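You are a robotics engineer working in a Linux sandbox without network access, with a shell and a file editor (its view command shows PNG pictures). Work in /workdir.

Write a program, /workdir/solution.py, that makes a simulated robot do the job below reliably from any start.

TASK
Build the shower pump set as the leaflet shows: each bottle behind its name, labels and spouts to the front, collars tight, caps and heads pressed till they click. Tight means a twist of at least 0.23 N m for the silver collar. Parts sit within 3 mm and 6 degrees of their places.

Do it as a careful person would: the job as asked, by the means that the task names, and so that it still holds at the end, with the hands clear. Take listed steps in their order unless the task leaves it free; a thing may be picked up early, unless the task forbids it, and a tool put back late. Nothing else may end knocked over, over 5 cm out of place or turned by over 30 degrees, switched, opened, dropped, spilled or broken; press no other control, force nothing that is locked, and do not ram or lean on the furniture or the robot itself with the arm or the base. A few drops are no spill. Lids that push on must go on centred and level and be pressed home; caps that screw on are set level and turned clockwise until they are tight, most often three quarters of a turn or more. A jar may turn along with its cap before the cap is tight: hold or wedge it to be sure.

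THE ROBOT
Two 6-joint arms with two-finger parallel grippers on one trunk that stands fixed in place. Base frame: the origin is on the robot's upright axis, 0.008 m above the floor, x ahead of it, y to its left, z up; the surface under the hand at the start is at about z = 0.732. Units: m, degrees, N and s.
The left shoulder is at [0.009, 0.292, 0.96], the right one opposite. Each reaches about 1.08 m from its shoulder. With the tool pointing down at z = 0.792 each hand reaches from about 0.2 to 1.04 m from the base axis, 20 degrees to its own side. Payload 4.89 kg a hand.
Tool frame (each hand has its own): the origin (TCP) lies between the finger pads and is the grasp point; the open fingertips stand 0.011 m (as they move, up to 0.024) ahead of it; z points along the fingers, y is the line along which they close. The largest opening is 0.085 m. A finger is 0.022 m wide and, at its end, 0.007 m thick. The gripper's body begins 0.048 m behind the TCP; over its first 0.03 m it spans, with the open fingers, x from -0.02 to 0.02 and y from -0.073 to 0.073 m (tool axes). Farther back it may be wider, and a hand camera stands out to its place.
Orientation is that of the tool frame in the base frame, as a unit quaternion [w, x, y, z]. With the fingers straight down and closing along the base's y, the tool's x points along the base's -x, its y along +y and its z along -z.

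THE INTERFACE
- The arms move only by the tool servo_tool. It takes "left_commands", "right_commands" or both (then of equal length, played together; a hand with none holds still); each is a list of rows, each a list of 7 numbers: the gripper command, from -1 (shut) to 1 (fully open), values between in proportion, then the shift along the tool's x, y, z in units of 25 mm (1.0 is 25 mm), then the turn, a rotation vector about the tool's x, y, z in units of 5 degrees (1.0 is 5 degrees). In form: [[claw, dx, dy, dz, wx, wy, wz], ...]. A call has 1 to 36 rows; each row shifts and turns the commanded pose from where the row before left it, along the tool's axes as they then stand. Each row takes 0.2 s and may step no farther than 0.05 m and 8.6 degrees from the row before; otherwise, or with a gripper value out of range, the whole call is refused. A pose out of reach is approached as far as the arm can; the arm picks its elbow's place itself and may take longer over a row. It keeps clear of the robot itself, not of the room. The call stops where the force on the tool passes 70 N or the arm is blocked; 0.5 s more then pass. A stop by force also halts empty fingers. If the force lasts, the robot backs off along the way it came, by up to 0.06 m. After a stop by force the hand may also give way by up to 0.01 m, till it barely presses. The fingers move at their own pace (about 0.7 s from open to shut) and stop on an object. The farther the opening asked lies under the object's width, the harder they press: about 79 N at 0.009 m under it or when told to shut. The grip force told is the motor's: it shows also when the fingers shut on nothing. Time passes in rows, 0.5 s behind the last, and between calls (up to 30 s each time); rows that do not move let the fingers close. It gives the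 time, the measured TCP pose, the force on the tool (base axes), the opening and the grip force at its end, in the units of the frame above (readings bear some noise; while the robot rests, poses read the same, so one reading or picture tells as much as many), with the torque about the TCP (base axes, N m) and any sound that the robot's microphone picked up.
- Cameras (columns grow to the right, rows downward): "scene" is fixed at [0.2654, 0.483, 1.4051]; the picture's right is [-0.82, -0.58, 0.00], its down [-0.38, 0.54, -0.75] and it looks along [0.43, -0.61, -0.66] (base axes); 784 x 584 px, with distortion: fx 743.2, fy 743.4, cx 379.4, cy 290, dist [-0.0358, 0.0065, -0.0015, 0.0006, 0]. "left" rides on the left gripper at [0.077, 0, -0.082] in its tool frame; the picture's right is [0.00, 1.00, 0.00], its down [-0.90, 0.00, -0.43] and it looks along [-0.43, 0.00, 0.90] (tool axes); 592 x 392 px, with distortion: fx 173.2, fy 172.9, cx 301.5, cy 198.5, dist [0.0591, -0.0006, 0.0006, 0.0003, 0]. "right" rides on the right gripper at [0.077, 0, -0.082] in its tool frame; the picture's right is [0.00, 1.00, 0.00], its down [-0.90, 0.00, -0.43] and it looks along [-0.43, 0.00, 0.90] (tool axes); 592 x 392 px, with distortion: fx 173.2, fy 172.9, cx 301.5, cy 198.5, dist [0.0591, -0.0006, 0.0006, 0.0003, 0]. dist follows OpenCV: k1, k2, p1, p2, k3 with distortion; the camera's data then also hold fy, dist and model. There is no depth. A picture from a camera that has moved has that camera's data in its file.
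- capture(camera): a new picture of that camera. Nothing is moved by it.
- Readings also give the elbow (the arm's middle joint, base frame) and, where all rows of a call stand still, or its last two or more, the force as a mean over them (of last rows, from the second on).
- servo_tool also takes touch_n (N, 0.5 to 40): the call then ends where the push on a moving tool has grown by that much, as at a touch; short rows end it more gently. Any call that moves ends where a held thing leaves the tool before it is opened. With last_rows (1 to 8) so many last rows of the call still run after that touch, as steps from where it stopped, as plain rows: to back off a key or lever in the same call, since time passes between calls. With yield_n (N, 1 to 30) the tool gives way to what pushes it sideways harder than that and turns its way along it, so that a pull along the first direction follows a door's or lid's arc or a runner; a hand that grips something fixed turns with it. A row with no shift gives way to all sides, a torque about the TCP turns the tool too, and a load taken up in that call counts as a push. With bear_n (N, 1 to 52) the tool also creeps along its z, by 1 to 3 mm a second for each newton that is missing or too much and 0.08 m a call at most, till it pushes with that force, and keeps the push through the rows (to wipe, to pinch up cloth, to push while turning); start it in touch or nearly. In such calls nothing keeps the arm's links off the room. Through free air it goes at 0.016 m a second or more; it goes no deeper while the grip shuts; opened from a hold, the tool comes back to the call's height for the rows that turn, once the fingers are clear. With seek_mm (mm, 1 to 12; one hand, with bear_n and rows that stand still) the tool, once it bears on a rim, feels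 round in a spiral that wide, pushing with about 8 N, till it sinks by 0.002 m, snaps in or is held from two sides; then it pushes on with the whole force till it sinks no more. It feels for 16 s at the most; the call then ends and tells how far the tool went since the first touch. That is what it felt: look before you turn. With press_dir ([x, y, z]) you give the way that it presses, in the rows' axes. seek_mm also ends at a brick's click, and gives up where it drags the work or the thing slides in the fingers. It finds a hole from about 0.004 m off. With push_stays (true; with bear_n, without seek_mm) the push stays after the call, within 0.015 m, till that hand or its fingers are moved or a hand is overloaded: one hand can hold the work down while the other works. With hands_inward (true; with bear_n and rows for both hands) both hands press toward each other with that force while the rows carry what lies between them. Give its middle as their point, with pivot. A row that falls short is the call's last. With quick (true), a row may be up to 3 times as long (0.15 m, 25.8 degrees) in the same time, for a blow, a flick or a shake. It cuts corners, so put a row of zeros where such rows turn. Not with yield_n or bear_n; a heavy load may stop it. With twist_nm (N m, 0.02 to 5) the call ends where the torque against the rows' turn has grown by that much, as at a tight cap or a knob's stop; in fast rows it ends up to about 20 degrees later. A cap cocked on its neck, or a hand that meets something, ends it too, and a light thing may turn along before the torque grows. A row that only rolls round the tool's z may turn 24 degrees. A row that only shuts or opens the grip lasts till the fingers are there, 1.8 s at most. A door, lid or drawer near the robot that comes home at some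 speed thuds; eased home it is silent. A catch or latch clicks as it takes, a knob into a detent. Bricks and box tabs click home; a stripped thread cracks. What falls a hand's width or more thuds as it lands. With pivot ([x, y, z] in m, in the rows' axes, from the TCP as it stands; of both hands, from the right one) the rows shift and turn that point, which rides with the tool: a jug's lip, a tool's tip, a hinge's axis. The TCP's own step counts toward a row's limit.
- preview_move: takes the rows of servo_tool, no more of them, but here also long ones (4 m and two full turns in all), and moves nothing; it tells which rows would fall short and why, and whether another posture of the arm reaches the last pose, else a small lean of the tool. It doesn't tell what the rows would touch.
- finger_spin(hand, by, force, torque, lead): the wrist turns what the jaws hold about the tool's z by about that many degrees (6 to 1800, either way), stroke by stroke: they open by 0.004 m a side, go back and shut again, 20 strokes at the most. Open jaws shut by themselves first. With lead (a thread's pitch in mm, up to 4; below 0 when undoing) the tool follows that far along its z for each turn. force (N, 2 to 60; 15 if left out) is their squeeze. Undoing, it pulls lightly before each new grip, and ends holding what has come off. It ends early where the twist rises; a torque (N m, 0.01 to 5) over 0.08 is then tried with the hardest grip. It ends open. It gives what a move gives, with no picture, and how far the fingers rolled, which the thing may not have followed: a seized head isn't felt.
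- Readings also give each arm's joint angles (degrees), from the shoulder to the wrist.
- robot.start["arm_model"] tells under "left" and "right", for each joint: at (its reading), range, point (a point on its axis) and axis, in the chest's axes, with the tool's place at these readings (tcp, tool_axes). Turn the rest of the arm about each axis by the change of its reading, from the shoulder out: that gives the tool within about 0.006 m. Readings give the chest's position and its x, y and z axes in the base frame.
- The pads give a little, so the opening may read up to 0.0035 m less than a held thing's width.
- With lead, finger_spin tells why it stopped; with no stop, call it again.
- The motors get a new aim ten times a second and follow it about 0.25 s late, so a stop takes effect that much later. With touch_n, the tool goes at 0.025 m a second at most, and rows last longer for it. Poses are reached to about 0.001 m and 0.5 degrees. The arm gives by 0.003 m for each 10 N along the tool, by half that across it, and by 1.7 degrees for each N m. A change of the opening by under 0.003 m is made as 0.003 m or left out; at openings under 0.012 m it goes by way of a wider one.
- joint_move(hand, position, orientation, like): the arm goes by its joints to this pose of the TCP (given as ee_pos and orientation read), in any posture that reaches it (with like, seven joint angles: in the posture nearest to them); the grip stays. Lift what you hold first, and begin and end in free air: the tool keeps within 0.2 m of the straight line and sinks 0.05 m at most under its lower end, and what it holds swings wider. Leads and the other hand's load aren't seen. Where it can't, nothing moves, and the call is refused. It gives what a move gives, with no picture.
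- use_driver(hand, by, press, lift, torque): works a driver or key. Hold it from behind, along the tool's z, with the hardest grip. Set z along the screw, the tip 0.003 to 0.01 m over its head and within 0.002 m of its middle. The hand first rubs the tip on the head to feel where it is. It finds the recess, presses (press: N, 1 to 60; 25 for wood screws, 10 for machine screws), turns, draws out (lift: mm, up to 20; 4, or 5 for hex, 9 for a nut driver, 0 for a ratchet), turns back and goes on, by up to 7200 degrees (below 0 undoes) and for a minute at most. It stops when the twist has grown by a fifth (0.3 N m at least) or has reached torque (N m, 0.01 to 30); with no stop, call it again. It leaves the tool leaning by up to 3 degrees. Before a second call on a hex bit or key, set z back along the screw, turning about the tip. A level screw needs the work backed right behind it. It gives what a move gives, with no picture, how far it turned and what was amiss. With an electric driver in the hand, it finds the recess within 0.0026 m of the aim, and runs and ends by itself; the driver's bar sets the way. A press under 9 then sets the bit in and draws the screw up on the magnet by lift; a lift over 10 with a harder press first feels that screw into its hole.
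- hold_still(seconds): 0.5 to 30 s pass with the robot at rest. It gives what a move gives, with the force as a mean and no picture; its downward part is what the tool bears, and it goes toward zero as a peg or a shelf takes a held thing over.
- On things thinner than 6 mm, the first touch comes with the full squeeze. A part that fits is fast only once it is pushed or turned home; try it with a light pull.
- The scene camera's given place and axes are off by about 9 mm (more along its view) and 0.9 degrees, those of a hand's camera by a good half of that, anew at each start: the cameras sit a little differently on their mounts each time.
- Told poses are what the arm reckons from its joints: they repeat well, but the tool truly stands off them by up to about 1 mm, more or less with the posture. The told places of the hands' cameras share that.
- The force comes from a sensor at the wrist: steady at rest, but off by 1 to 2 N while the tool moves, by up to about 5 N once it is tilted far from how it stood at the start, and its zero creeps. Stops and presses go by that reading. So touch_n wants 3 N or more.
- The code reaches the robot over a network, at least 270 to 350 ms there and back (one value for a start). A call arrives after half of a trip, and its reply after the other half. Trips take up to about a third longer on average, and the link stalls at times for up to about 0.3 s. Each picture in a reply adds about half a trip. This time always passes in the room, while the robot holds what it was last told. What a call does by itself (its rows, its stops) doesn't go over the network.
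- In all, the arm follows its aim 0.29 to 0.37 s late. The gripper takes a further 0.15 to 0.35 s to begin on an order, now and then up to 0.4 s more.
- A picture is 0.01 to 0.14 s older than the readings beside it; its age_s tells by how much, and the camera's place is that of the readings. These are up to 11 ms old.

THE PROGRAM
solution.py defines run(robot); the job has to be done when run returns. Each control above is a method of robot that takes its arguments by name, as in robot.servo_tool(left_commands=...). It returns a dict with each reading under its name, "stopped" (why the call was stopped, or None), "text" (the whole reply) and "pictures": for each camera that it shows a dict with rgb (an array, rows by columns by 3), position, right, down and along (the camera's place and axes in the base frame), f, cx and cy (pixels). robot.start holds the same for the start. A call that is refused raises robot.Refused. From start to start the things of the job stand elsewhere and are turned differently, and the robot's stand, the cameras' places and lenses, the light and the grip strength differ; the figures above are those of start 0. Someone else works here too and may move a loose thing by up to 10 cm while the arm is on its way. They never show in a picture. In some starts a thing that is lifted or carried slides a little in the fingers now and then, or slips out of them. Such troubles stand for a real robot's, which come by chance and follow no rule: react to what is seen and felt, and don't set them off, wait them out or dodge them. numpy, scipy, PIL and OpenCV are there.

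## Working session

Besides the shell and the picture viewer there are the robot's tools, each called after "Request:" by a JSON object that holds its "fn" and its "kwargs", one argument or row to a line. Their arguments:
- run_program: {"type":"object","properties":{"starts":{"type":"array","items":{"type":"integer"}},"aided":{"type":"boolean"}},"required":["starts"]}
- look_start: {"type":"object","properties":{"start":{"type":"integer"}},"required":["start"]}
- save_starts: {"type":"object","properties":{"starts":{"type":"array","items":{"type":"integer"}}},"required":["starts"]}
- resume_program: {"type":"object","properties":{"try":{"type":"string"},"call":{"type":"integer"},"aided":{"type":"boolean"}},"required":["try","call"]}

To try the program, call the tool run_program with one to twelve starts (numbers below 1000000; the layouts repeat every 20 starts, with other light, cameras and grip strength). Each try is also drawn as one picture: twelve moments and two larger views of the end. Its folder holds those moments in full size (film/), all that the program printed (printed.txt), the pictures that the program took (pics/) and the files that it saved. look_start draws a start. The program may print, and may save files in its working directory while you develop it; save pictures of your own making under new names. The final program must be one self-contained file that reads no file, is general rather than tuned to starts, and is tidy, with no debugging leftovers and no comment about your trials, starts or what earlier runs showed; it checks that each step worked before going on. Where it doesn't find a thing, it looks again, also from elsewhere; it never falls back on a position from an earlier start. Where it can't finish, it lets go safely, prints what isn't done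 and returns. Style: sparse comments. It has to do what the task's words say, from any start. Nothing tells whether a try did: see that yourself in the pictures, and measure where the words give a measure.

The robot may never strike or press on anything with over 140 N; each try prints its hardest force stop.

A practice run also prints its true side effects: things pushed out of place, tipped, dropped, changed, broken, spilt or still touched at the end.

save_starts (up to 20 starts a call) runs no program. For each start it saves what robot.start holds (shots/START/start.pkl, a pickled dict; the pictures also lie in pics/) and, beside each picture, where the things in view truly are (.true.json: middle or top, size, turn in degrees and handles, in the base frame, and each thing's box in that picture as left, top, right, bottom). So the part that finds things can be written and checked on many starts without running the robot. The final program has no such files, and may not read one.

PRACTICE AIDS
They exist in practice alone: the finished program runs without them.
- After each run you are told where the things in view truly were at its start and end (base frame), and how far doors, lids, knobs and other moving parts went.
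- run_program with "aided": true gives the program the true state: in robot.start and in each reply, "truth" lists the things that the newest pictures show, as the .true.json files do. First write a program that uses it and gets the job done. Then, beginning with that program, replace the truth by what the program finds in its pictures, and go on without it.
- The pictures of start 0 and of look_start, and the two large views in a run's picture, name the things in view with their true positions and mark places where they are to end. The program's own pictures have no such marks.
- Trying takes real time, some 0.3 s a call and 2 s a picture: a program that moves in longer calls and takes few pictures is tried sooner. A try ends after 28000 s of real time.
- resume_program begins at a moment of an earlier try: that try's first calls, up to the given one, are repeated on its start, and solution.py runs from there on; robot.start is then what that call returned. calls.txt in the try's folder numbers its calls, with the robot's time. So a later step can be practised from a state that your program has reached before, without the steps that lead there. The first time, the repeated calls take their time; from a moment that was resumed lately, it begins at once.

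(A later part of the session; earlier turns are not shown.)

```bash
cd /workdir && wc -l src/*.py && cat src/a_shapes.py
```

```text
  232 src/a_shapes.py
  354 src/b_vision.py
  140 src/c_arm.py
  198 src/d_plan.py
  600 src/e_job.py
 1524 total
"""Builds the shower pump set: finds the parts with the hand cameras and fits them in the leaflet's order."""
import collections
import contextlib
import copy
import functools
import itertools

import cv2
import numpy as np
from scipy import fft, ndimage
from scipy.spatial import ConvexHull
from scipy.spatial.transform import Rotation

MM = 0.001
X, Y, UP = np.eye(3)
SIDES = {'left': 1, 'right': -1}


def turn(degrees, axis=UP):
    return Rotation.from_rotvec(np.radians(degrees) * np.asarray(axis, float)).as_matrix()


def unit(v):
    return v / np.maximum(np.linalg.norm(v, axis=-1, keepdims=True), 1e-12)


def wrap(degrees):
    return (degrees + 180) % 360 - 180


def heading(v):
    return np.degrees(np.arctan2(v[1], v[0]))


class Pose:
    def __init__(self, p=(0, 0, 0), R=np.eye(3)):
        self.p, self.R = np.array(p, float), R

    def __matmul__(self, other):
        return Pose(self.p + self.R @ other.p, self.R @ other.R)

    def inverse(self):
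        return Pose(-self.p @ self.R, self.R.T)

    def to_world(self, points):
        return points @ self.R.T + self.p

    def to_local(self, points):
        return (points - self.p) @ self.R

    def shifted(self, by):
        return Pose(self.p + by, self.R)

    def raised(self, by):
        return self.shifted(by * UP)

    def nudged(self, twist):
        return self @ Pose(twist[:3], Rotation.from_rotvec(twist[3:]).as_matrix())

    @property
    def yaw(self):
        return heading(self.R[:, 0])

    @property
    def tilt(self):
        return np.degrees(np.arccos(np.clip(self.R[2, 2], -1, 1)))


# Shapes, in mm for a set of nominal size. The front of every part is its -y side.

def oblong(half_x, half_y, z, corner=0.0, x=0.0, y=0.0):
    n = 6 if corner else 1
    angle = (np.arange(4 * n) + 0.5) * np.pi / (2 * n)
    way = np.c_[np.cos(angle), np.sin(angle)]
    flat = np.sign(way) * [half_x - corner, half_y - corner] + way * corner / np.cos(angle[0]) + [x, y]
    return np.c_[flat, np.full(4 * n, z)]


def circle(radius, z, x=0.0, y=0.0):
    return oblong(radius, radius, z, radius, x, y)


def block(half_x, half_y, bottom, top, **place):
    return np.r_[oblong(half_x, half_y, bottom, **place), oblong(half_x, half_y, top, **place)]


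def lathe(*profile, **place):
    return np.vstack([circle(radius, z, **place) for radius, z in profile])


def front_patch(half_x, bottom, top, y, x=0.0):
    return oblong(half_x, (top - bottom) / 2, y, x=x, y=(top + bottom) / 2)[:, [0, 2, 1]]


class Shape:
    """Convex pieces and outlines drawn on their faces, sampled as edge points."""

    def __init__(self, pieces, outlines=(), spacing=2.5):
        self.pieces = [piece * MM for piece in pieces]
        self.corners = np.vstack(self.pieces)
        self.planes, edges = [], []
        for piece in self.pieces:
            hull = ConvexHull(piece)
            self.planes.append(np.unique(hull.equations.round(6), axis=0))
            normals = hull.equations[:, :3]
            for face, k in np.ndindex(hull.neighbors.shape):
                other = hull.neighbors[face, k]
                bend = normals[face] @ normals[other]
                if face < other and bend < 0.9999:
                    edges.append((*piece[np.delete(hull.simplices[face], k)], normals[face], normals[other], bend < 0.6))
        for line in outlines:
            normal = unit(np.cross(line[1] - line[0], line[2] - line[1]))
            edges += [(a * MM, b * MM, normal, normal, True) for a, b in zip(line, np.roll(line, -1, axis=0))]
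        rows = []
        for a, b, left, right, sharp in edges:
            length = np.linalg.norm(b - a)
            n = max(1, round(length / (spacing * MM)))
            rows += [(*a + (b - a) * (i + 0.5) / n, *(b - a) / n, *left, *right, sharp) for i in range(n)]
        rows = np.array(rows)
        self.points, self.steps, self.left, self.right = np.hsplit(rows[:, :12], 4)
        self.sharp = rows[:, 12] > 0
        self.middle = (self.corners.min(0) + self.corners.max(0)) / 2
        self.core = self.middle + (self.points[::5] - self.middle) * 0.85


SLOT_X, POST_X, RACK_X = (-62, 0, 62), (-110, 110), (-45, 0, 45)
ROW_Y, RECESS_Y, RACK_TOP = 34, -36, 125.5
LABEL, ABOVE_LABEL = front_patch(18, 29, 82, -23.8), front_patch(16, 86, 96, -23.8)
NAME_TAGS = [front_patch(27, 3, 12, -66.1, x) for x in SLOT_X]
SHAPES = {
    'stand': Shape([block(125, 34, 0, 18, y=-32), block(125, 32, 0, 36, y=ROW_Y)]
                   + [lathe((5.8, 36), (5.8, 113.5), x=x, y=ROW_Y) for x in POST_X]
                   + [lathe((3.5, 113.5), (3.5, 134), x=x, y=ROW_Y) for x in POST_X],
                   [oblong(25, 25, 36, x=x, y=ROW_Y) for x in SLOT_X], 4),
    'tray': Shape([block(94.5, 20.7, 0, 16.3, corner=4)], [oblong(92, 18.2, 16.3, 2)], 4),
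    'grate': Shape([block(90.6, 16.4, 2, 7), lathe((6.8, 7), (6.8, 23.5))],
                   [oblong(3.2, 11.6, 7, x=14.47 * (k - 5.5)) for k in range(12)], 4),
    'bottle': Shape([np.r_[block(23.7, 23.7, 0, 97, corner=6.7), oblong(22, 22, 99, 5)], lathe((11.7, 99), (11.7, 123.5))],
                    [circle(9.4, 123.5), LABEL], 4),
    'plate': Shape([block(125, 23, 0, 10)], [circle(13.3, 10, x) for x in SLOT_X] + [circle(4.4, 10, x) for x in POST_X], 4),
    'cap': Shape([lathe((9.3, 0), (9.3, 16), (8, 18.5), (3.5, 20.5))], [circle(3.6, 0)[::-1]]),
    'pump': Shape([lathe((11.5, 0), (11.5, 2.7)), lathe((7, 2.7), (7, 28)), lathe((3.6, 28), (3.6, 38)),
                   lathe((6, -28), (6, 0)), lathe((2.7, -109), (2.7, -28))]),
    'collar': Shape([lathe((15.8, 0), (15.6, 15.6))], [circle(7.4, 15.6), circle(12.7, 0)[::-1]]),
    'head': Shape([lathe((10.8, 0), (10.8, 18), (8.8, 20)),
                   np.r_[block(3.8, 18, 14.5, 18.2, y=-27.8), block(2.8, 18, 13.5, 19.2, y=-27)]], [circle(3.7, 0)[::-1]]),
    'rack': Shape([block(75, 20, 118, RACK_TOP), block(75, 39, 0, 10)] + [block(4, 20, 10, 118, x=x) for x in (-71, 71)], spacing=5),
    'leaflet': Shape([np.r_[block(195, 85, 0, 5, y=85), block(195, 10, 0, 255, y=155)]], spacing=20),
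    'edge': Shape([block(195, 0.3, 0, 1)], spacing=4),
}
SYMMETRY = dict(stand=360, head=360, tray=180, grate=180, plate=180, rack=180, edge=180, bottle=90, cap=0, pump=0, collar=0)
# The ways in which a part that has fallen may lie.
RESTS = {
    'grate': [turn(123, X)],
    'bottle': [turn(90, X)],
    'cap': [turn(88, X), turn(180, X)],
    'pump': [turn(85.5, X), turn(100, X)],
    'collar': [turn(90, X), turn(180, X)],
    'head': [turn(9, X) @ turn(90, Y), turn(9, X) @ turn(-90, Y), turn(180, Y)],
}


class Thing:
    def __init__(self, kind, pose, scale):
        self.kind, self.shape, self.pose, self.scale = kind, SHAPES[kind], pose, scale
        self.colours = collections.defaultdict(list)
        self.lost = self.fallen = False

    def to_world(self, points):
        return self.pose.to_world(np.asarray(points) * self.scale)

    def to_local(self, points):
        return self.pose.to_local(points) / self.scale

    @property
    def corners(self):
        return self.to_world(self.shape.corners)

    @property
    def middle(self):
        return self.to_world(self.shape.middle)

    @property
    def shows_turn(self):
        return self.fallen or SYMMETRY[self.kind] > 0

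    def resting(self, position, R, z):
        """The pose in which its middle is over a position and its lowest point at a height."""
        middle, low = R @ self.shape.middle * self.scale, (self.shape.corners @ R[2]).min() * self.scale
        return Pose([*(position - middle)[:2], z - low], R)

    def edges(self, eye):
        """Points on the contours and creases that face the eye, and the steps between them."""
        shape = self.shape
        sight = self.to_local(eye) - shape.points
        left, right = (sight * shape.left).sum(1) > 0, (sight * shape.right).sum(1) > 0
        shown = np.where(shape.sharp, left | right, left ^ right)
        return self.to_world(shape.points[shown]), shape.steps[shown] @ self.pose.R.T * self.scale

    def contains(self, points):
        local = self.to_local(points)
        return np.any([(local @ planes[:, :3].T + planes[:, 3]).max(1) < 0 for planes in self.shape.planes], axis=0)

    def share_in(self, other):
        return np.linalg.norm(self.pose.p - other.pose.p) < 0.3 and other.contains(self.to_world(self.shape.core)).mean()

    def overlaps(self, other):
        return self.share_in(other) > 0.25 if self.lost else self.share_in(other) + other.share_in(self) > 0

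    def hides(self, points, eye, margin):
        start, end = self.to_local(points), self.to_local(eye)
        hidden = np.zeros(len(points), bool)
        way = unit(start - end)
        for piece, planes in zip(self.shape.pieces, self.shape.planes):
            middle = piece.mean(0) - end
            radius = np.linalg.norm(np.ptp(piece, axis=0)) * 0.6 + margin
            near = np.flatnonzero(middle @ middle - (way @ middle) ** 2 < radius ** 2)
            if len(near):
                a = start[near] @ planes[:, :3].T + planes[:, 3] - margin
                b = planes[:, :3] @ end + planes[:, 3] - margin
                cut = a / (a - b + 1e-12)
                enter, leave = np.where(a > b, cut, 0).max(1), np.where(a > b, 1, cut).min(1)
                hidden[near] |= np.maximum(enter, 0) < np.minimum(leave, 1)
        return hidden


def place(group, pose):
    """Moves a group of things as one, so that the first has this pose."""
    change = pose @ group[0].pose.inverse()
    for thing in group:
        thing.pose = change @ thing.pose
        thing.pose.R = Rotation.from_matrix(thing.pose.R).as_matrix()
```

```bash
cd /workdir && cat src/b_vision.py
```

```text
def fingertip(gap):
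    """How far the fingertips stand ahead of the TCP."""
    return -0.03315 + np.sqrt(0.05715 ** 2 - (gap / 2 - 0.0058) ** 2)


def hand_boxes(gap):
    """The hand as boxes (x0, x1, y0, y1, z0, z1) in tool axes, each mirrored in y."""
    pad, tip = gap / 2 / MM, fingertip(gap) / MM
    elbow = 62 + pad / 4
    boxes = [(-11.5, 11.5, pad, pad + 7.5, tip - 38, tip), (-7.5, 7.5, pad + 7, pad + 14, tip - 38, tip - 6),
             (-16, 16, pad - 2, pad + 24, -48, tip - 38), (-19.5, 19.5, pad - 8, pad + 13, -55, tip - 42),
             (-11, 11, 0, 44, -107, -48), (-14, 14, 20, (pad + 28 + elbow) / 2, -60, tip - 54),
             (-14, 14, 20, elbow + 1, -97, -52), (-19.5, 19.5, 0, 44, -107, -48), (-39, 39, 0, 39, -200, -107),
             (-57, -30, 0, 25, -125, -86), (39, 105, 0, 15, -130, -78), (-65, 65, 0, 65, -300, -182)]
    return np.array(boxes) * MM


# Seeing

class View:
    """A hand camera's picture. `mount` corrects the told camera pose and is shared by that camera's views."""

    def __init__(self, picture, mount, tool, gap):
        self.rgb, self.mount, self.tool, self.gap = np.asarray(picture['rgb']), mount, tool, gap
        u, _, vt = np.linalg.svd(np.array([picture['right'], picture['down'], picture['along']]).T)
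        self.told = Pose(picture['position'], u @ vt)
        self.focal = np.array([picture['f'], picture.get('fy', picture['f'])])
        self.centre = np.array([picture['cx'], picture['cy']]) - 0.5
        self.dist = np.array(picture.get('dist', np.zeros(5)), float)

    @property
    def camera(self):
        return self.told.nudged(self.mount)

    def project(self, points):
        q = self.camera.to_local(points)
        depth = np.maximum(q[..., 2], 1e-4)
        x, y = q[..., 0] / depth, q[..., 1] / depth
        r2 = x * x + y * y
        k1, k2, p1, p2, k3 = self.dist
        grow = r2 * (k1 + r2 * (k2 + r2 * k3))
        bend = np.stack([x * grow + 2 * p1 * x * y + p2 * (r2 + 2 * x * x),
                         y * grow + 2 * p2 * x * y + p1 * (r2 + 2 * y * y)], -1)
        return (np.stack([x, y], -1) + bend * (r2 < 7)[..., None]) * self.focal + self.centre

    def open_area(self):
        """1 where the hand doesn't block the picture."""
        mask = np.zeros(self.rgb.shape[:2], np.uint8)
        mask[2:-2, 2:-2] = 1
        for box, side in itertools.product(hand_boxes(self.gap)[:7], (1, -1)):
            inner = box[2] and max(box[2], min(self.gap / 2, 13 * MM))
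            corners = np.array(list(itertools.product(box[0:2], (inner * side, box[3] * side), box[4:6])))
            pixels = np.clip(self.project(self.tool.to_world(corners)), -3000, 3000)
            cv2.fillConvexPoly(mask, cv2.convexHull(pixels.round().astype(np.int32)), 0)
        return cv2.erode(mask, np.ones((5, 5), np.uint8)).astype(np.float32)

    def slopes(self):
        smooth = cv2.GaussianBlur(self.rgb.astype(np.float32), (0, 0), 0.6)
        return [cv2.Scharr(smooth, -1, dx, 1 - dx, scale=1 / 32) for dx in (1, 0)]


def sample(image, pixels):
    return cv2.remap(image, pixels.astype(np.float32), None, cv2.INTER_LINEAR)


class Match:
    """Edge points of a model in one view, and the picture's edges along each point's normal."""
    OFFSETS = np.arange(-12, 12.1, 0.5)

    def __init__(self, view, points, steps):
        self.points, self.pull, self.weight = points, np.zeros((0, 3)), np.zeros(0)
        self.peaks = self.trust = np.zeros((0, 5))
        if not len(points):
            return
        pixels = view.project(points)
        rates = np.stack([view.project(points + 1e-5 * axis) - pixels for axis in np.eye(3)], 1) / 1e-5
        along = np.einsum('nk,nkj->nj', steps, rates)
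        normal = unit(along[:, ::-1] * [1, -1])
        self.pull = np.einsum('nkj,nj->nk', rates, normal)
        self.weight = np.minimum(np.linalg.norm(along, axis=1) / 4, 1)
        spots = pixels[:, None] + self.OFFSETS[:, None] * normal[:, None]
        gx, gy = (sum(sample(slope, spots + k * along[:, None]) for k in (-0.35, 0, 0.35)) / 3 for slope in view.slopes)
        nx, ny = normal.T[:, :, None, None]
        across, aside = np.linalg.norm(gx * nx + gy * ny, axis=2), np.linalg.norm(gx * ny - gy * nx, axis=2)
        before, here, after = across[:, :-2], across[:, 1:-1], across[:, 2:]
        strength = np.maximum(here - 1.5 * aside[:, 1:-1], 0) * (here > before) * (here >= after)
        place = self.OFFSETS[1:-1] + 0.25 * np.clip((after - before) / np.maximum(2 * here - before - after, 1e-6), -1, 1)
        best = np.argsort(-strength, axis=1)[:, :5]
        self.peaks, strength = np.take_along_axis(place, best, 1), np.take_along_axis(strength, best, 1)
        self.trust = strength ** 2 / (strength ** 2 + 25) * np.sqrt(strength / (strength[:, :1] + 1e-6))

    def rates(self, frame):
        """Pixels moved along each normal for each unit of a twist in that frame."""
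        return np.c_[self.pull @ frame.R, np.cross(self.points - frame.p, self.pull) @ frame.R]

    @property
    def hits(self):
        return self.weight @ (self.trust * np.exp(-0.5 * self.peaks ** 2)).max(1)


def visible(points, thing, view, others):
    shown, eye = sample(view.open_area, view.project(points)[None])[0] > 0.99, view.camera.p
    for other in {thing, *others}:
        if shown.any() and (thing.kind, other.kind) != ('grate', 'tray'):
            shown[shown] = ~other.hides(points[shown], eye, -0.3 * MM if other is thing else MM)
    return shown


def match(thing, view, others):
    points, steps = thing.edges(view.camera.p)
    shown = visible(points, thing, view, others)
    return Match(view, points[shown], steps[shown])


def settle(matches, rates, so_far, search):
    """The step, in units of the prior's spread, that best lays the edge points on edges."""
    peaks, trust, weight = (np.concatenate([getattr(m, key) for m in matches]) for key in ('peaks', 'trust', 'weight'))

    def closeness(step, blur):
        return trust * np.exp(-0.5 * ((peaks - (rates @ step)[:, None]) / blur) ** 2)

    def merit(step, blur):
        return weight @ closeness(step, blur).max(1) - (0.3 + 0.01 * weight.sum()) * ((so_far + step) ** 2).sum()

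    def descend(step):
        for blur in (2, 1.6, 1.3, 1, 0.8, 0.7, 0.6, 0.6)[0 if search else 3:]:
            share = closeness(step, blur)
            share *= (weight / (share.sum(1) + 0.1))[:, None]
            step = np.linalg.solve(rates.T * share.sum(1) @ rates + 0.5 * np.eye(len(step)),
                                   rates.T @ (share * peaks).sum(1) - 0.5 * so_far)
        return step

    guesses = np.random.default_rng(0).normal(size=(search, len(so_far)))
    starts = [0 * so_far] + sorted(guesses, key=lambda step: -merit(step, 1.5))[:4]
    return max(map(descend, starts), key=lambda step: merit(step, 0.8))


def spread(x=0.0, y=0.0, z=0.0, roll=0.0, pitch=0.0, yaw=0.0):
    return np.r_[np.array([x, y, z]) * MM, np.radians([roll, pitch, yaw])]


def fit(group, views, others, slack, frame=None):
    """Lays a rigid group onto its edges in the views; returns the share of edges found and the first thing's pose."""
    others, group = [thing for thing in others if thing not in group], [copy.copy(thing) for thing in group]
    frame, total = frame or group[0].pose, np.zeros(6)
    for search in (200, 0):
        matches = [match(thing, view, others + group) for thing in group for view in views]
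        if sum(m.weight.sum() for m in matches) < 3:
            return 0.0, group[0].pose
        step = settle(matches, np.vstack([m.rates(frame) for m in matches]) * slack, total, search)
        total += step
        place(group, frame.nudged(step * slack) @ frame.inverse() @ group[0].pose)
        frame = frame.nudged(step * slack)
    return sum(m.hits for m in matches) / sum(m.weight.sum() for m in matches), group[0].pose


HAND_OUTLINE = MM * np.array([
    [(4, 42.6, 11.1), (-8, 42.6, 10.9)], [(-10.9, 42.5, 6), (-11.1, 42.5, -22)],
    [(6.5, 66.1, -32.6), (6.5, 61.9, -31)], [(12.2, 73.1, -40.7), (12.1, 71.4, -55.1)],
    [(9.7, 14, -48), (9.7, 8.3, -48)], [(9.7, 6, -48.5), (9.7, 1.2, -49.8)]])


def fit_mount(views, slack):
    """Corrects a camera's mount until the open hand's outline lies where its pictures show it."""
    view = copy.copy(views[0])
    vars(view).pop('slopes', None)
    told = [v.tool.inverse() @ v.told for v in views]
    view.told = Pose(np.mean([t.p for t in told], 0), Rotation.from_matrix([t.R for t in told]).mean().as_matrix())
    view.rgb = np.mean([v.rgb for v in views], 0)
    lines = np.r_[HAND_OUTLINE, HAND_OUTLINE * [1, -1, 1]]
    points = np.linspace(lines[:, 0], lines[:, 1], 10).reshape(-1, 3)
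    steps = np.tile((lines[:, 1] - lines[:, 0]) / 10, (10, 1))
    if not view.mount.any():
        slope = np.hypot(*view.slopes).sum(2) / (view.rgb.sum(2) + 60)
        shifts = np.mgrid[-18:18:1.5, -18:18:1.5, -30:30:1.5].reshape(3, -1).T * MM
        pixels = view.project(points - (shifts @ view.told.R.T)[:, None])
        view.mount[:3] = shifts[np.sqrt(sample(cv2.GaussianBlur(slope, (0, 0), 2), pixels)).sum(1).argmax()]
    total = np.zeros(6)
    for search in (1, 0, 0):
        found = Match(view, points, steps)
        found.weight[:] = 10
        step = settle([found], -found.rates(view.camera) * slack, total, search)
        total += step
        view.mount += step * slack


def calibrate(things, views, table):
    """Fits the things, their common size, the table's height and the camera mounts together; returns that height."""
    mounts = list({id(view.mount): view.mount for view in views}.values())
    slack = np.array([spread(5, 5, yaw=5)] * len(things) + [spread(0.05, 0.05, 0.05, 0.3, 0.3, 0.3)] * len(mounts))
    slack = np.r_[slack.ravel(), 0.03, 0.005]
    for search in (1, 0, 0):
        matches, rates = [], []
        for view, thing in itertools.product(views, things):
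            found = match(thing, view, things)
            own, camera = found.rates(thing.pose), -found.rates(view.camera)
            growth = (found.pull * (found.points - [*thing.pose.p[:2], table])).sum(1)
            rates.append(np.column_stack([own * (t is thing) for t in things] + [camera * (m is view.mount) for m in mounts]
                                         + [growth, found.pull[:, 2]]))
            matches.append(found)
        *twists, growth, rise = settle(matches, np.vstack(rates) * slack, 0 * slack, search) * slack
        twists = np.reshape(twists, (-1, 6))
        for thing, twist in zip(things, twists):
            thing.pose = thing.pose.nudged(twist).raised(rise + growth * (thing.pose.p[2] - table))
            thing.scale *= 1 + growth
        for mount, twist in zip(mounts, twists[len(things):]):
            mount += twist
        table += rise
    return table


class Overhead:
    """The edges of several views laid onto level planes over an area (x0, x1, y0, y1)."""
    STEP = 2 * MM

    def __init__(self, views, area):
        self.views, self.origin, self.levels = views, np.array(area[::2]), {}
        self.size = [fft.next_fast_len(int(np.ptp(span) / self.STEP)) for span in (area[:2], area[2:])]
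        self.xy = self.origin + np.dstack(np.indices(self.size)) * self.STEP

    def pictures(self, z):
        coarse = cv2.resize(np.dstack([self.xy, np.full(self.size, z)]), [n // 3 for n in self.size[::-1]])
        for view in self.views:
            sight = view.camera.p - coarse
            detail = sight[..., 2] ** 2 / np.linalg.norm(sight, axis=2) ** 4
            maps = cv2.resize(np.dstack([view.project(coarse), detail]).astype(np.float32), self.size[::-1])
            yield sample(view.rgb, maps[..., :2]).astype(np.float32), sample(view.open_area, maps[..., :2]) * maps[..., 2]

    def edges(self, z):
        """Edge strength, with twice the edge normal's angle as its phase."""
        total, weights = 0, 0.3
        for flat, weight in self.pictures(z):
            gx, gy = (cv2.Sobel(flat, -1, dy, 1 - dy, scale=1 / 8) for dy in (0, 1))
            edge = ((gx + 1j * gy) ** 2).sum(2)
            total, weights = total + weight * edge / (abs(edge) + 60), weights + weight
        return total / weights

    def spectrum(self, z):
        key = round(z / (2 * MM))
        if key not in self.levels:
            self.levels[key] = fft.fft2(ndimage.gaussian_filter(self.edges(key * 2 * MM), 0.7))
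        return self.levels[key]

    def search(self, thing, count):
        """The best places and turns for a thing that keeps its height and its lean."""
        points, steps = thing.edges(thing.pose.p + 100 * UP)
        flat = (points[:, :2] - thing.pose.p[:2]) @ [1, 1j] / self.STEP
        along = steps[:, :2] @ [1, 1j]
        share = abs(along) / abs(along).sum()
        level = np.round((points[:, 2].max() - points[:, 2]) / (8 * MM))
        groups = [level == k for k in set(level) if share[level == k].sum() > 0.12]
        period = SYMMETRY[thing.kind] if thing.pose.tilt % 180 < 1 else 360
        best, best_yaw = np.full(self.size, -1.0), np.zeros(self.size)
        for yaw in np.arange(0, period + 0.1, min(120 / abs(flat).max(), 8)):
            spin, total = np.exp(1j * np.radians(yaw)), 0
            for group in groups:
                template, spots = np.zeros(self.size, np.complex64), np.round(flat[group] * spin)
                np.add.at(template, (spots.real.astype(int), spots.imag.astype(int)),
                          -share[group] * np.exp(2j * np.angle(along[group] * spin)))
                total = total + self.spectrum(points[group, 2].mean()) * fft.fft2(template).conj()
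            score = fft.ifft2(total).real
            best_yaw[score > best] = yaw
            best = np.maximum(best, score)
        peaks = best == ndimage.maximum_filter(best, 9)
        return [(score, Pose([*xy, thing.pose.p[2]], turn(yaw) @ thing.pose.R)) for score, xy, yaw in
                sorted(zip(best[peaks], self.xy[peaks], best_yaw[peaks]), key=lambda peak: -peak[0])[:count]]


def sightings(group, overhead, others, count):
    """Likely poses of a group that keeps its height and lean, best first, each with the share of edges found."""
    group, found = [copy.copy(thing) for thing in group], []
    for score, pose in overhead.search(group[0], 400):
        place(group, pose)
        if len(found) < count and not any(group[0].overlaps(other) for other in others):
            shown, pose = fit(group, overhead.views, others, spread(2, 2, yaw=3), Pose(pose.p))
            found.append((shown + score, shown, pose))
    return [entry[1:] for entry in sorted(found, key=lambda entry: -entry[0])]


def landings(group, views, others, table, area, perches=()):
    """Where a group may have come to lie, in any of its ways, best first, each with the share of edges found."""
    group, overhead = [copy.copy(thing) for thing in group], Overhead(views, area)
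    thing, found = group[0], []
    for R in [turn(0)] * (thing.kind != 'pump') + RESTS.get(thing.kind, []):
        place(group, thing.resting(thing.pose.p, R, table))
        for shown, pose in sightings(group, overhead, others, 4):
            place(group, pose)
            propped = fit(group, views, others, spread(1, 1, 3, 4, 4, 1), Pose(thing.middle))
            found.append((propped[0] - 0.08, propped[1]) if propped[0] - 0.08 > shown else (shown, pose))
    for pose in perches:
        place(group, pose)
        found.append(fit(group, views, others, spread(1, 1, yaw=3 * thing.shows_turn)))
    if thing.kind == 'bottle':
        found = [entry for entry in found if same_hue(thing, entry[1], views)]
    return sorted(found, key=lambda entry: -entry[0])


def straight_edge(views, area, z, scales):
    """The longest clear edge in an area, as a pose that faces the robot and a scale."""
    overhead = Overhead(views, area)
    (_, pose), scale = max(((overhead.search(Thing('edge', Pose(z * UP), scale), 1)[0], scale) for scale in scales),
                           key=lambda entry: entry[0][0] * entry[1] ** 0.6)
    return Pose(pose.p, turn(pose.yaw % 180 - 180)), scale


def tint(thing, patch, view, others):
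    """The hue (log colour less its mean) of a patch on a thing, or None where the view doesn't show it."""
    inner = patch.mean(0) + (patch - patch.mean(0)) * 0.7
    points = thing.to_world(MM * np.linspace(np.linspace(*inner[:2], 7), np.linspace(*inner[:1:-1], 7), 5).reshape(-1, 3))
    outward = thing.pose.R @ unit(np.cross(patch[1] - patch[0], patch[2] - patch[1]))
    if unit(view.camera.p - points.mean(0)) @ outward < 0.25:
        return None
    shown = visible(points, thing, view, others)
    if shown.mean() < 0.4:
        return None
    colour = np.log(np.median(sample(view.rgb, view.project(points[shown])[None])[0], axis=0) + 5)
    return colour - colour.mean()


def note_colours(things, view):
    """Keeps the hues of the stand's names and of the bottles, and how pale each side of a bottle is."""
    for thing in things:
        if thing.kind == 'stand':
            for slot, tag in enumerate(NAME_TAGS):
                hue = tint(thing, tag, view, things)
                if hue is not None:
                    thing.colours[slot].append(hue[0] - hue[2])
        if thing.kind == 'bottle':
            for yaw in range(0, 360, 90):
                body, label = (tint(thing, patch @ turn(yaw), view, things) for patch in (ABOVE_LABEL, LABEL))
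                if body is not None and label is not None:
                    thing.colours[yaw].append((body - label) @ unit(body))
                    thing.colours['body'].append(body[0] - body[2])


def forget_label(thing):
    if thing.kind == 'bottle':
        thing.colours = collections.defaultdict(list, body=thing.colours['body'])


def same_hue(bottle, pose, views):
    twin = Thing('bottle', pose, bottle.scale)
    for view in views:
        note_colours([twin], view)
    return abs(np.median(twin.colours['body'] or np.inf) - np.median(bottle.colours['body'])) < 0.45


def label_turn(bottle):
    """The turn that brings the label to the front: the palest side, or one not yet seen if none is pale."""
    return max(range(0, 360, 90), key=lambda yaw: np.median(bottle.colours[yaw] or 0.1))
```

```bash
cd /workdir && cat src/c_arm.py src/d_plan.py
```

```text
# Moving

DOWN = np.diag([-1.0, 1.0, -1.0])
BALL = lathe((55, 0), (45, -32), (22, -52))[::2] * MM
WIDE = 0.085
SINK = 8 * MM  # the most in one row, so that a force stop comes in time
GIVE = 0.3 * MM  # for each newton


class Trouble(Exception):
    """A step failed in a way that another attempt may put right."""


def upright(position, yaw):
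    return Pose(position, turn(yaw) @ DOWN)


def tool_yaw(tool):
    return heading(tool.R[:, 1]) - 90


class Arm:
    def __init__(self, robot, name, readings):
        self.robot, self.name, self.side, self.readings = robot, name, SIDES[name], readings
        self.base = np.add(readings['chest position'], readings['arm_model'][name]['point'][0])
        self.opening, self.mount, self.load = WIDE, np.zeros(6), []

    def read(self, key):
        return np.array(self.readings[f'{self.name}_{key}'])

    @property
    def pose(self):
        return Pose(self.read('ee_pos'), Rotation.from_quat(np.roll(self.read('orientation'), -1)).as_matrix())

    def look(self):
        picture = self.robot.capture(camera=self.name)['pictures'][self.name]
        return View(picture, self.mount, self.pose, self.read('finger_gap'))

    def wrist(self, tool):
        """The wrist's first joint as seen from the arm's base, the link that follows it, and the way the arm points."""
        centre = tool.p - 0.242 * tool.R[:, 2] - self.base
        azimuth = np.arctan2(centre[1], centre[0]) + self.side * np.arcsin(min(0.1333 / np.hypot(*centre[:2]), 1))
        outward = np.array([np.cos(azimuth), np.sin(azimuth), 0])
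        link = 0.0997 * unit(tool.R[:, 2] @ outward * UP - tool.R[2, 2] * outward)
        return centre - link, link, outward

    def bulk(self, tool):
        """Points on the wrist's housings."""
        joint, link, outward = self.wrist(tool)
        centres = np.r_[[joint + link], np.linspace(joint, joint @ outward * outward + joint[2] * UP, 3)]
        return (self.base + centres[:, None] + BALL).reshape(-1, 3)

    def posture(self, tool):
        """How much higher the tool could go (below 0 if out of reach), the arm's heading and the wrist's roll."""
        joint, link, outward = self.wrist(tool)
        highest = np.sqrt(max(0.8 ** 2 - (joint @ outward) ** 2, 0))
        headroom = highest - joint[2] if max(-joint[2], 0) < highest and joint @ outward > 0.15 else -1.0
        return headroom, heading(outward), heading(-link @ tool.R)

    def strain(self, tool, rise):
        """The cost of working at a pose that is left by rising that far."""
        (headroom, _, roll), (joint, _, outward) = self.posture(tool), self.wrist(tool)
        if headroom < rise or abs(roll) > 160 or tool.tilt < 120:
            return np.inf
        return 30 * max(rise + 0.12 - headroom, 0) + 100 * max(0.26 - joint @ outward, 0)

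    def line(self, start, end, fractions):
        """Poses between two others, turning the way that doesn't wind the wrist past its stop."""
        ends = []
        for tool in (start, end):
            _, azimuth, roll = self.posture(tool)
            lean = unit(np.cross(tool.R[:, 2], UP)) * np.arccos(np.clip(-tool.R[2, 2], -1, 1))
            yaw = tool_yaw(Pose(R=Rotation.from_rotvec(-lean).as_matrix() @ tool.R))
            ends.append(np.r_[tool.p, lean, azimuth + roll + wrap(yaw - azimuth - roll)])
        between = ends[0] + np.outer(fractions, ends[1] - ends[0])
        return [Pose(v[:3], Rotation.from_rotvec(v[3:6]).as_matrix() @ turn(v[6]) @ DOWN) for v in between]

    def span(self, start, end):
        """The least number of rows from one pose to another."""
        first = start.inverse() @ self.line(start, end, [0.1])[0]
        return 10 * max(np.linalg.norm(first.p) / 0.045, Rotation.from_matrix(first.R).magnitude() / np.radians(7.5))

    def leg(self, start, end, pace=1.0):
        """Poses a row apart that ease away from the start and in to the end."""
        rows = np.arange(np.ceil(self.span(start, end) / pace + 1)) + 0.5
        speed = np.minimum(np.minimum(rows, rows[::-1]), 1.5)
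        return self.line(start, end, speed.cumsum() / speed.sum())

    def row(self, shift=(0, 0, 0), degrees=(0, 0, 0)):
        return np.r_[np.clip(2 * self.opening / WIDE - 1, -1, 1), np.divide(shift, 0.025), np.divide(degrees, 5)].tolist()

    def rows(self, path):
        poses = [self.pose]
        for pose in path:
            count = int(max(self.span(poses[-1], pose) / 1.08, (poses[-1].p[2] - pose.p[2]) / SINK)) + 1
            poses += self.line(poses[-1], pose, np.arange(1, count + 1) / count)
        steps = [a.inverse() @ b for a, b in zip(poses, poses[1:])]
        return [self.row(step.p, Rotation.from_matrix(step.R).as_rotvec(degrees=True)) for step in steps]

    def servo(self, rows, **limits):
        """Plays the rows; returns whether one of the limits ended them."""
        for first in range(0, len(rows), 36):
            before = self.pose
            reply = self.robot.servo_tool(**{f'{self.name}_commands': rows[first:first + 36]}, **limits)
            self.readings.update(reply)
            self.readings['sounds'].append(reply.get('heard'))
            stopped = reply['stopped'] or ''
            if self.load:
                place(self.load, self.pose @ before.inverse() @ self.load[0].pose)
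            if 'left the tool' in stopped and self.load:
                self.load[0].lost, self.load = True, []
                raise Trouble('the part slipped out')
            if 'out of reach' in reply['text'] or 'passed its limit' in stopped or 'left the tool' in stopped or stopped and not limits:
                raise Trouble(stopped or 'a pose was out of reach')
            if stopped:
                return True
        return False

    def go(self, pose, pace=0.6):
        self.servo(self.rows(self.leg(self.pose, pose, pace)))

    def feel(self, pose, step=2.5 * MM, force=5):
        """Moves slowly to a pose; returns whether a touch ended the move."""
        count = int(np.linalg.norm(pose.p - self.pose.p) / step) + 1
        return self.servo(self.rows(self.line(self.pose, pose, np.arange(1, count + 1) / count)), touch_n=force)

    def grip(self, opening):
        self.opening = max(opening, 0)
        self.servo([self.row()])

    def align(self, goal, point):
        """Brings a point of the tool over its place at the goal, in shrinking steps because of the joints' play."""
        for gain in (0.8, 0.5, 0.35):
            here = self.pose.to_world(point)
            error, twist = (goal.to_world(point) - here)[:2], wrap(tool_yaw(goal) - tool_yaw(self.pose))
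            if np.linalg.norm(error) < 0.4 * MM and abs(twist) < 0.3:
                break
            self.servo(self.rows([Pose(here + [*(gain * error), -MM], turn(gain * twist)) @ self.pose.shifted(-here)]))


# Planning

Grip = collections.namedtuple('Grip', 'width z squeeze yaws y play', defaults=(range(0, 360, 15), 0, 10))
GRIPS = {
    'stand': Grip(7.2, 25, 10, (0, 180), 5.5),
    'tray': Grip(41.6, 8, 3, (0, 180)),
    'grate': Grip(13.6, 9, 5),
    'bottle': Grip(23.8, 106, 5),
    'plate': Grip(46, 2, 6, (0, 180)),
    'cap': Grip(18.6, 4.5, 9),
    'pump': Grip(14, 9, 4),
    'collar': Grip(31.6, 5, 6),
    'head': Grip(21.6, 4, 9, (70, 80, 90, 100, 110, 250, 260, 270, 280, 290)),
}
FALLEN_GRIPS = {
    'grate': Grip(5, 4.5, 5, y=6, play=22),
    'bottle': Grip(47.4, 70, 5, play=12),
    'cap': Grip(18.6, 12.5, 6, play=14),
    'pump': Grip(14, 20, 7, play=16),
    'collar': Grip(31.6, 10.5, 6, play=14),
    'head': Grip(56.6, 16, 5, y=-17.5, play=12),
}
HEADWAY = 20 * MM


def grip_on(thing):
    return (FALLEN_GRIPS if thing.fallen else GRIPS)[thing.kind]


def width(thing):
    return grip_on(thing).width * MM * thing.scale


def gape(thing):
    return width(thing) + grip_on(thing).play * MM


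def fallen_grasps(thing):
    """Grasps that lean towards the side that a quarter turn will bring to the top, or any way if it is only moved."""
    grip, (_, spout, top) = grip_on(thing), thing.pose.R.T
    pinch, floor = thing.to_world(np.array([0, grip.y, grip.z]) * MM), thing.corners[:, 2].min()
    behind = Pose(-fingertip(width(thing)) * UP)
    if thing.kind == 'grate':
        return [(0, Pose(thing.pose.to_local(pinch) + x * X, turn(90, X) @ turn(yaw)) @ behind)
                for x in (-0.025, 0.025) for yaw in (0, 180)]
    ways = [heading(top)] if thing.pose.tilt < 135 else heading(spout) + np.arange(90, 450, 180 if thing.kind == 'head' else 45)
    found = []
    for way, lean, yaw in itertools.product(ways, (-30, 0, 35, 55), (0, 180)):
        tips = pinch - turn(way) @ X * lean * MM / 9
        tips[2] = max(floor + 2 * MM, pinch[2] - 9 * MM) + 11 * MM * np.sin(np.radians(abs(lean)))
        tool = Pose(tips, turn(way) @ turn(lean, Y) @ turn(yaw) @ DOWN) @ behind
        found.append((abs(lean) / 30, thing.pose.inverse() @ tool))
    return found


def rolled(thing, grasp):
    """How a fallen thing is turned once the hand has swung over to lean the other way; None if the grasp can't do that."""
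    back = -(thing.pose @ grasp).R[:, 2]
    if thing.kind == 'grate' or back[2] < 0.85:
        angle = 66 if thing.kind == 'grate' else thing.pose.tilt if thing.pose.tilt < 135 else 90
        return turn(angle, unit(np.cross(back, UP))) @ thing.pose.R
    return None


def grasps(thing):
    """Tool poses in the thing's frame, each with the cost of its lean."""
    grip = GRIPS[thing.kind]
    for yaw, lean in itertools.product(grip.yaws, [0] if thing.kind == 'collar' else range(-40, 41, 10)):
        corner = 8 * np.cos(np.radians(lean)) + 11 * np.sin(np.radians(abs(lean)))
        pad = Pose(np.array([0, grip.y * thing.scale, grip.z * thing.scale + corner]) * MM,
                   turn(yaw) @ DOWN @ turn(lean, Y))
        yield abs(lean / 10) ** 1.4, pad @ Pose((8 * MM - fingertip(width(thing))) * UP)


def hand_points(gap):
    """Points on the fingers and on the rest of the hand."""
    clouds = []
    for k, box in enumerate(hand_boxes(gap).reshape(-1, 3, 2)):
        spacing = (4 if k < 2 else 8 if k < 11 else 16) * MM
        grid = np.array(list(itertools.product(*(np.linspace(a, b, int((b - a) / spacing) + 2) for a, b in box))))
        grid = grid[np.isclose(grid[:, :, None], box).any((1, 2))]
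        clouds.append(np.r_[grid, grid * [1, -1, 1]])
    return np.vstack(clouds[:2]), np.vstack(clouds[2:])


def cloud(things):
    return np.vstack([np.zeros((0, 3))] + [thing.to_world(thing.shape.points) for thing in things])


class Clutter:
    """A height map of things on the table, widened by each of several margins."""
    STEP, ORIGIN, SIZE = 2 * MM, np.array([0.1, -0.9]), (650, 900)
    MARGINS, COSTS = (1, 2, 3, 5, 9), np.array([np.inf, 12, 4, 2, 0.7])

    def __init__(self, things, table):
        heights = np.full(self.SIZE, table, np.float32)
        for thing in things:
            for piece in thing.shape.pieces:
                hull = ConvexHull(thing.to_world(piece))
                (i0, j0), (i1, j1) = self.cells(hull.min_bound), self.cells(hull.max_bound)
                xy = self.ORIGIN + np.dstack(np.mgrid[i0:i1 + 1, j0:j1 + 1]) * self.STEP
                rim, roof = ConvexHull(hull.points[:, :2]).equations, hull.equations[hull.equations[:, 2] > 0.2]
                inside = (xy @ rim[:, :2].T + rim[:, 2]).max(2) < 0
                top = (-(xy @ roof[:, :2].T + roof[:, 3]) / roof[:, 2]).min(2)
                heights[i0:i1 + 1, j0:j1 + 1] = np.maximum(heights[i0:i1 + 1, j0:j1 + 1], top * inside)
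        discs = [cv2.getStructuringElement(cv2.MORPH_ELLIPSE, (2 * margin + 1,) * 2) for margin in self.MARGINS]
        self.maps = np.array([cv2.dilate(heights, disc) for disc in discs])

    def cells(self, points):
        return np.clip(np.round((points[..., :2] - self.ORIGIN) / self.STEP), 0, np.subtract(self.SIZE, 1)).astype(int)

    def depths(self, points):
        """For each margin, how far the points have to rise to be clear."""
        i, j = self.cells(points).T
        return (self.maps[:, i, j] - points[:, 2]).max(1)

    def rise(self, points):
        return max(self.depths(points)[-1] + HEADWAY, 0)

    def crowding(self, points):
        return self.COSTS[self.depths(points) > 0].sum()


def cheapest(options, extra):
    """Of (cost, option) pairs, the option whose cost plus its extra cost is least, or None if none can be done."""
    best, choice = np.inf, None
    for cost, option in sorted(options, key=lambda pair: pair[0]):
        if cost >= best:
            break
        cost += extra(option)
        if cost < best:
            best, choice = cost, option
    return choice


def route(arm, end, clutter, cruise, pace):
    """A path that rises, crosses over the clutter no lower than `cruise` where reach allows, and sinks to the end."""
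    start = arm.pose
    points = np.vstack([*hand_points(max(arm.opening, arm.read('finger_gap'))), start.to_local(cloud(arm.load))])

    @functools.cache
    def crossing(via):
        path = [start] + (arm.leg(start, via, pace) + arm.leg(via, end, pace) if via else arm.leg(start, end, pace))
        floor, ceiling = [], []
        for pose in path:
            away = min(np.linalg.norm((pose.p - other.p)[:2]) + 0.05 * np.linalg.norm(pose.R - other.R) for other in (start, end))
            floor.append(pose.p[2] + HEADWAY + clutter.depths(np.r_[pose.to_world(points), arm.bulk(pose)])[min(int(away / 0.012) + 1, 4)])
            ceiling.append(pose.p[2] + arm.posture(pose)[0] + HEADWAY / 2)
        level, pinch = max(*floor, cruise), max(*np.subtract(floor, ceiling), 0) / 2
        path = [Pose([*pose.p[:2], min(max(pose.p[2], level), top + pinch)], pose.R) for pose, top in zip(path, ceiling)]
        return 200 * (level - cruise) / pace ** 3 + 5000 * pinch if pinch < 0.75 * HEADWAY else np.inf, path

    shifts = [0 * UP] + [turn(yaw)[:, 0] * 0.12 for yaw in range(0, 360, 45)]
    vias = [Pose(p + shift, R) for p in np.linspace(start.p, end.p, 3) for shift in shifts for R in (start.R, end.R)]
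    options = [(arm.span(start, end), False)] + [(arm.span(start, via) + arm.span(via, end) + 5, via) for via in vias]
    via = cheapest(options, lambda via: crossing(via)[0])
    if via is None:
        raise Trouble('there is no clear way')
    path = crossing(via)[1]
    return arm.leg(start, path[0], 0.7 * pace) + path + path[-1:] + arm.leg(path[-1], end, 0.7 * pace)


def propped(thing, table):
    return thing.pose.p[2] > table + 2.5 * MM


def free_spots(thing, others, edge, arms):
    """Poses on the table for a thing, each with a cost for being far from the arms and close to other things."""
    near = [other.to_world(other.shape.points[::2]) for other in others]
    points, firsts = np.vstack(near), np.cumsum([0] + [len(n) for n in near[:-1]])
    wanted = np.array([0.12 if other.fallen else dict(head=0.085, cap=0.06, collar=0.06).get(other.kind, 0.05) for other in others])
    outline = thing.shape.corners * thing.scale
    if thing.fallen:
        outline = circle(np.ptp(outline, axis=0).max() / 2, 0)
    is_stand = thing.kind == 'stand'
    wanted += 0.04 * (not is_stand)
    tall = thing.shape.pieces[1] * thing.scale if is_stand else outline
    work = np.array([(x, ROW_Y, 0) for x in SLOT_X]) * MM * thing.scale * is_stand

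    def gaps(pose, box):
        local = pose.to_local(points)[:, :2]
        return np.minimum.reduceat(np.linalg.norm(local - np.clip(local, box.min(0)[:2], box.max(0)[:2]), axis=1), firsts)

    def awkwardness(pose):
        far = sum(np.maximum(np.linalg.norm((pose.to_world(work) - arm.base)[:, :2], axis=1) - 0.82, 0).sum() for arm in arms)
        return 150 * far + 20 * (np.maximum(1 - gaps(pose, tall) / wanted, 0) ** 2).sum()

    spots = [(awkwardness(thing.pose), thing.pose)] if is_stand and not propped(thing, edge.p[2]) else []
    step, side, yaws = (0.015, 0.25, range(-90, 91, 15)) if np.ptp(outline[:, 0]) > 0.1 and not thing.fallen else (0.06, 0.45, [0])
    for x, y, yaw in itertools.product(np.arange(0.44, 0.78, step), np.arange(-side, side, step), yaws):
        pose = Pose([x, y, edge.p[2]], turn(thing.pose.yaw + yaw))
        inset, room = edge.to_local(pose.to_world(outline))[:, 1].min(), gaps(pose, outline)
        if inset > 0.02 and room.min() > 0.015:
            effort = 2 + 10 * np.linalg.norm(pose.p - thing.pose.p) + abs(yaw) / 15 + 50 * max(0.06 - inset, 0)
            spots.append((effort + awkwardness(pose) + 200 * np.maximum(0.04 - room, 0).sum(), pose))
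    return sorted(spots, key=lambda spot: spot[0])[:40]
```

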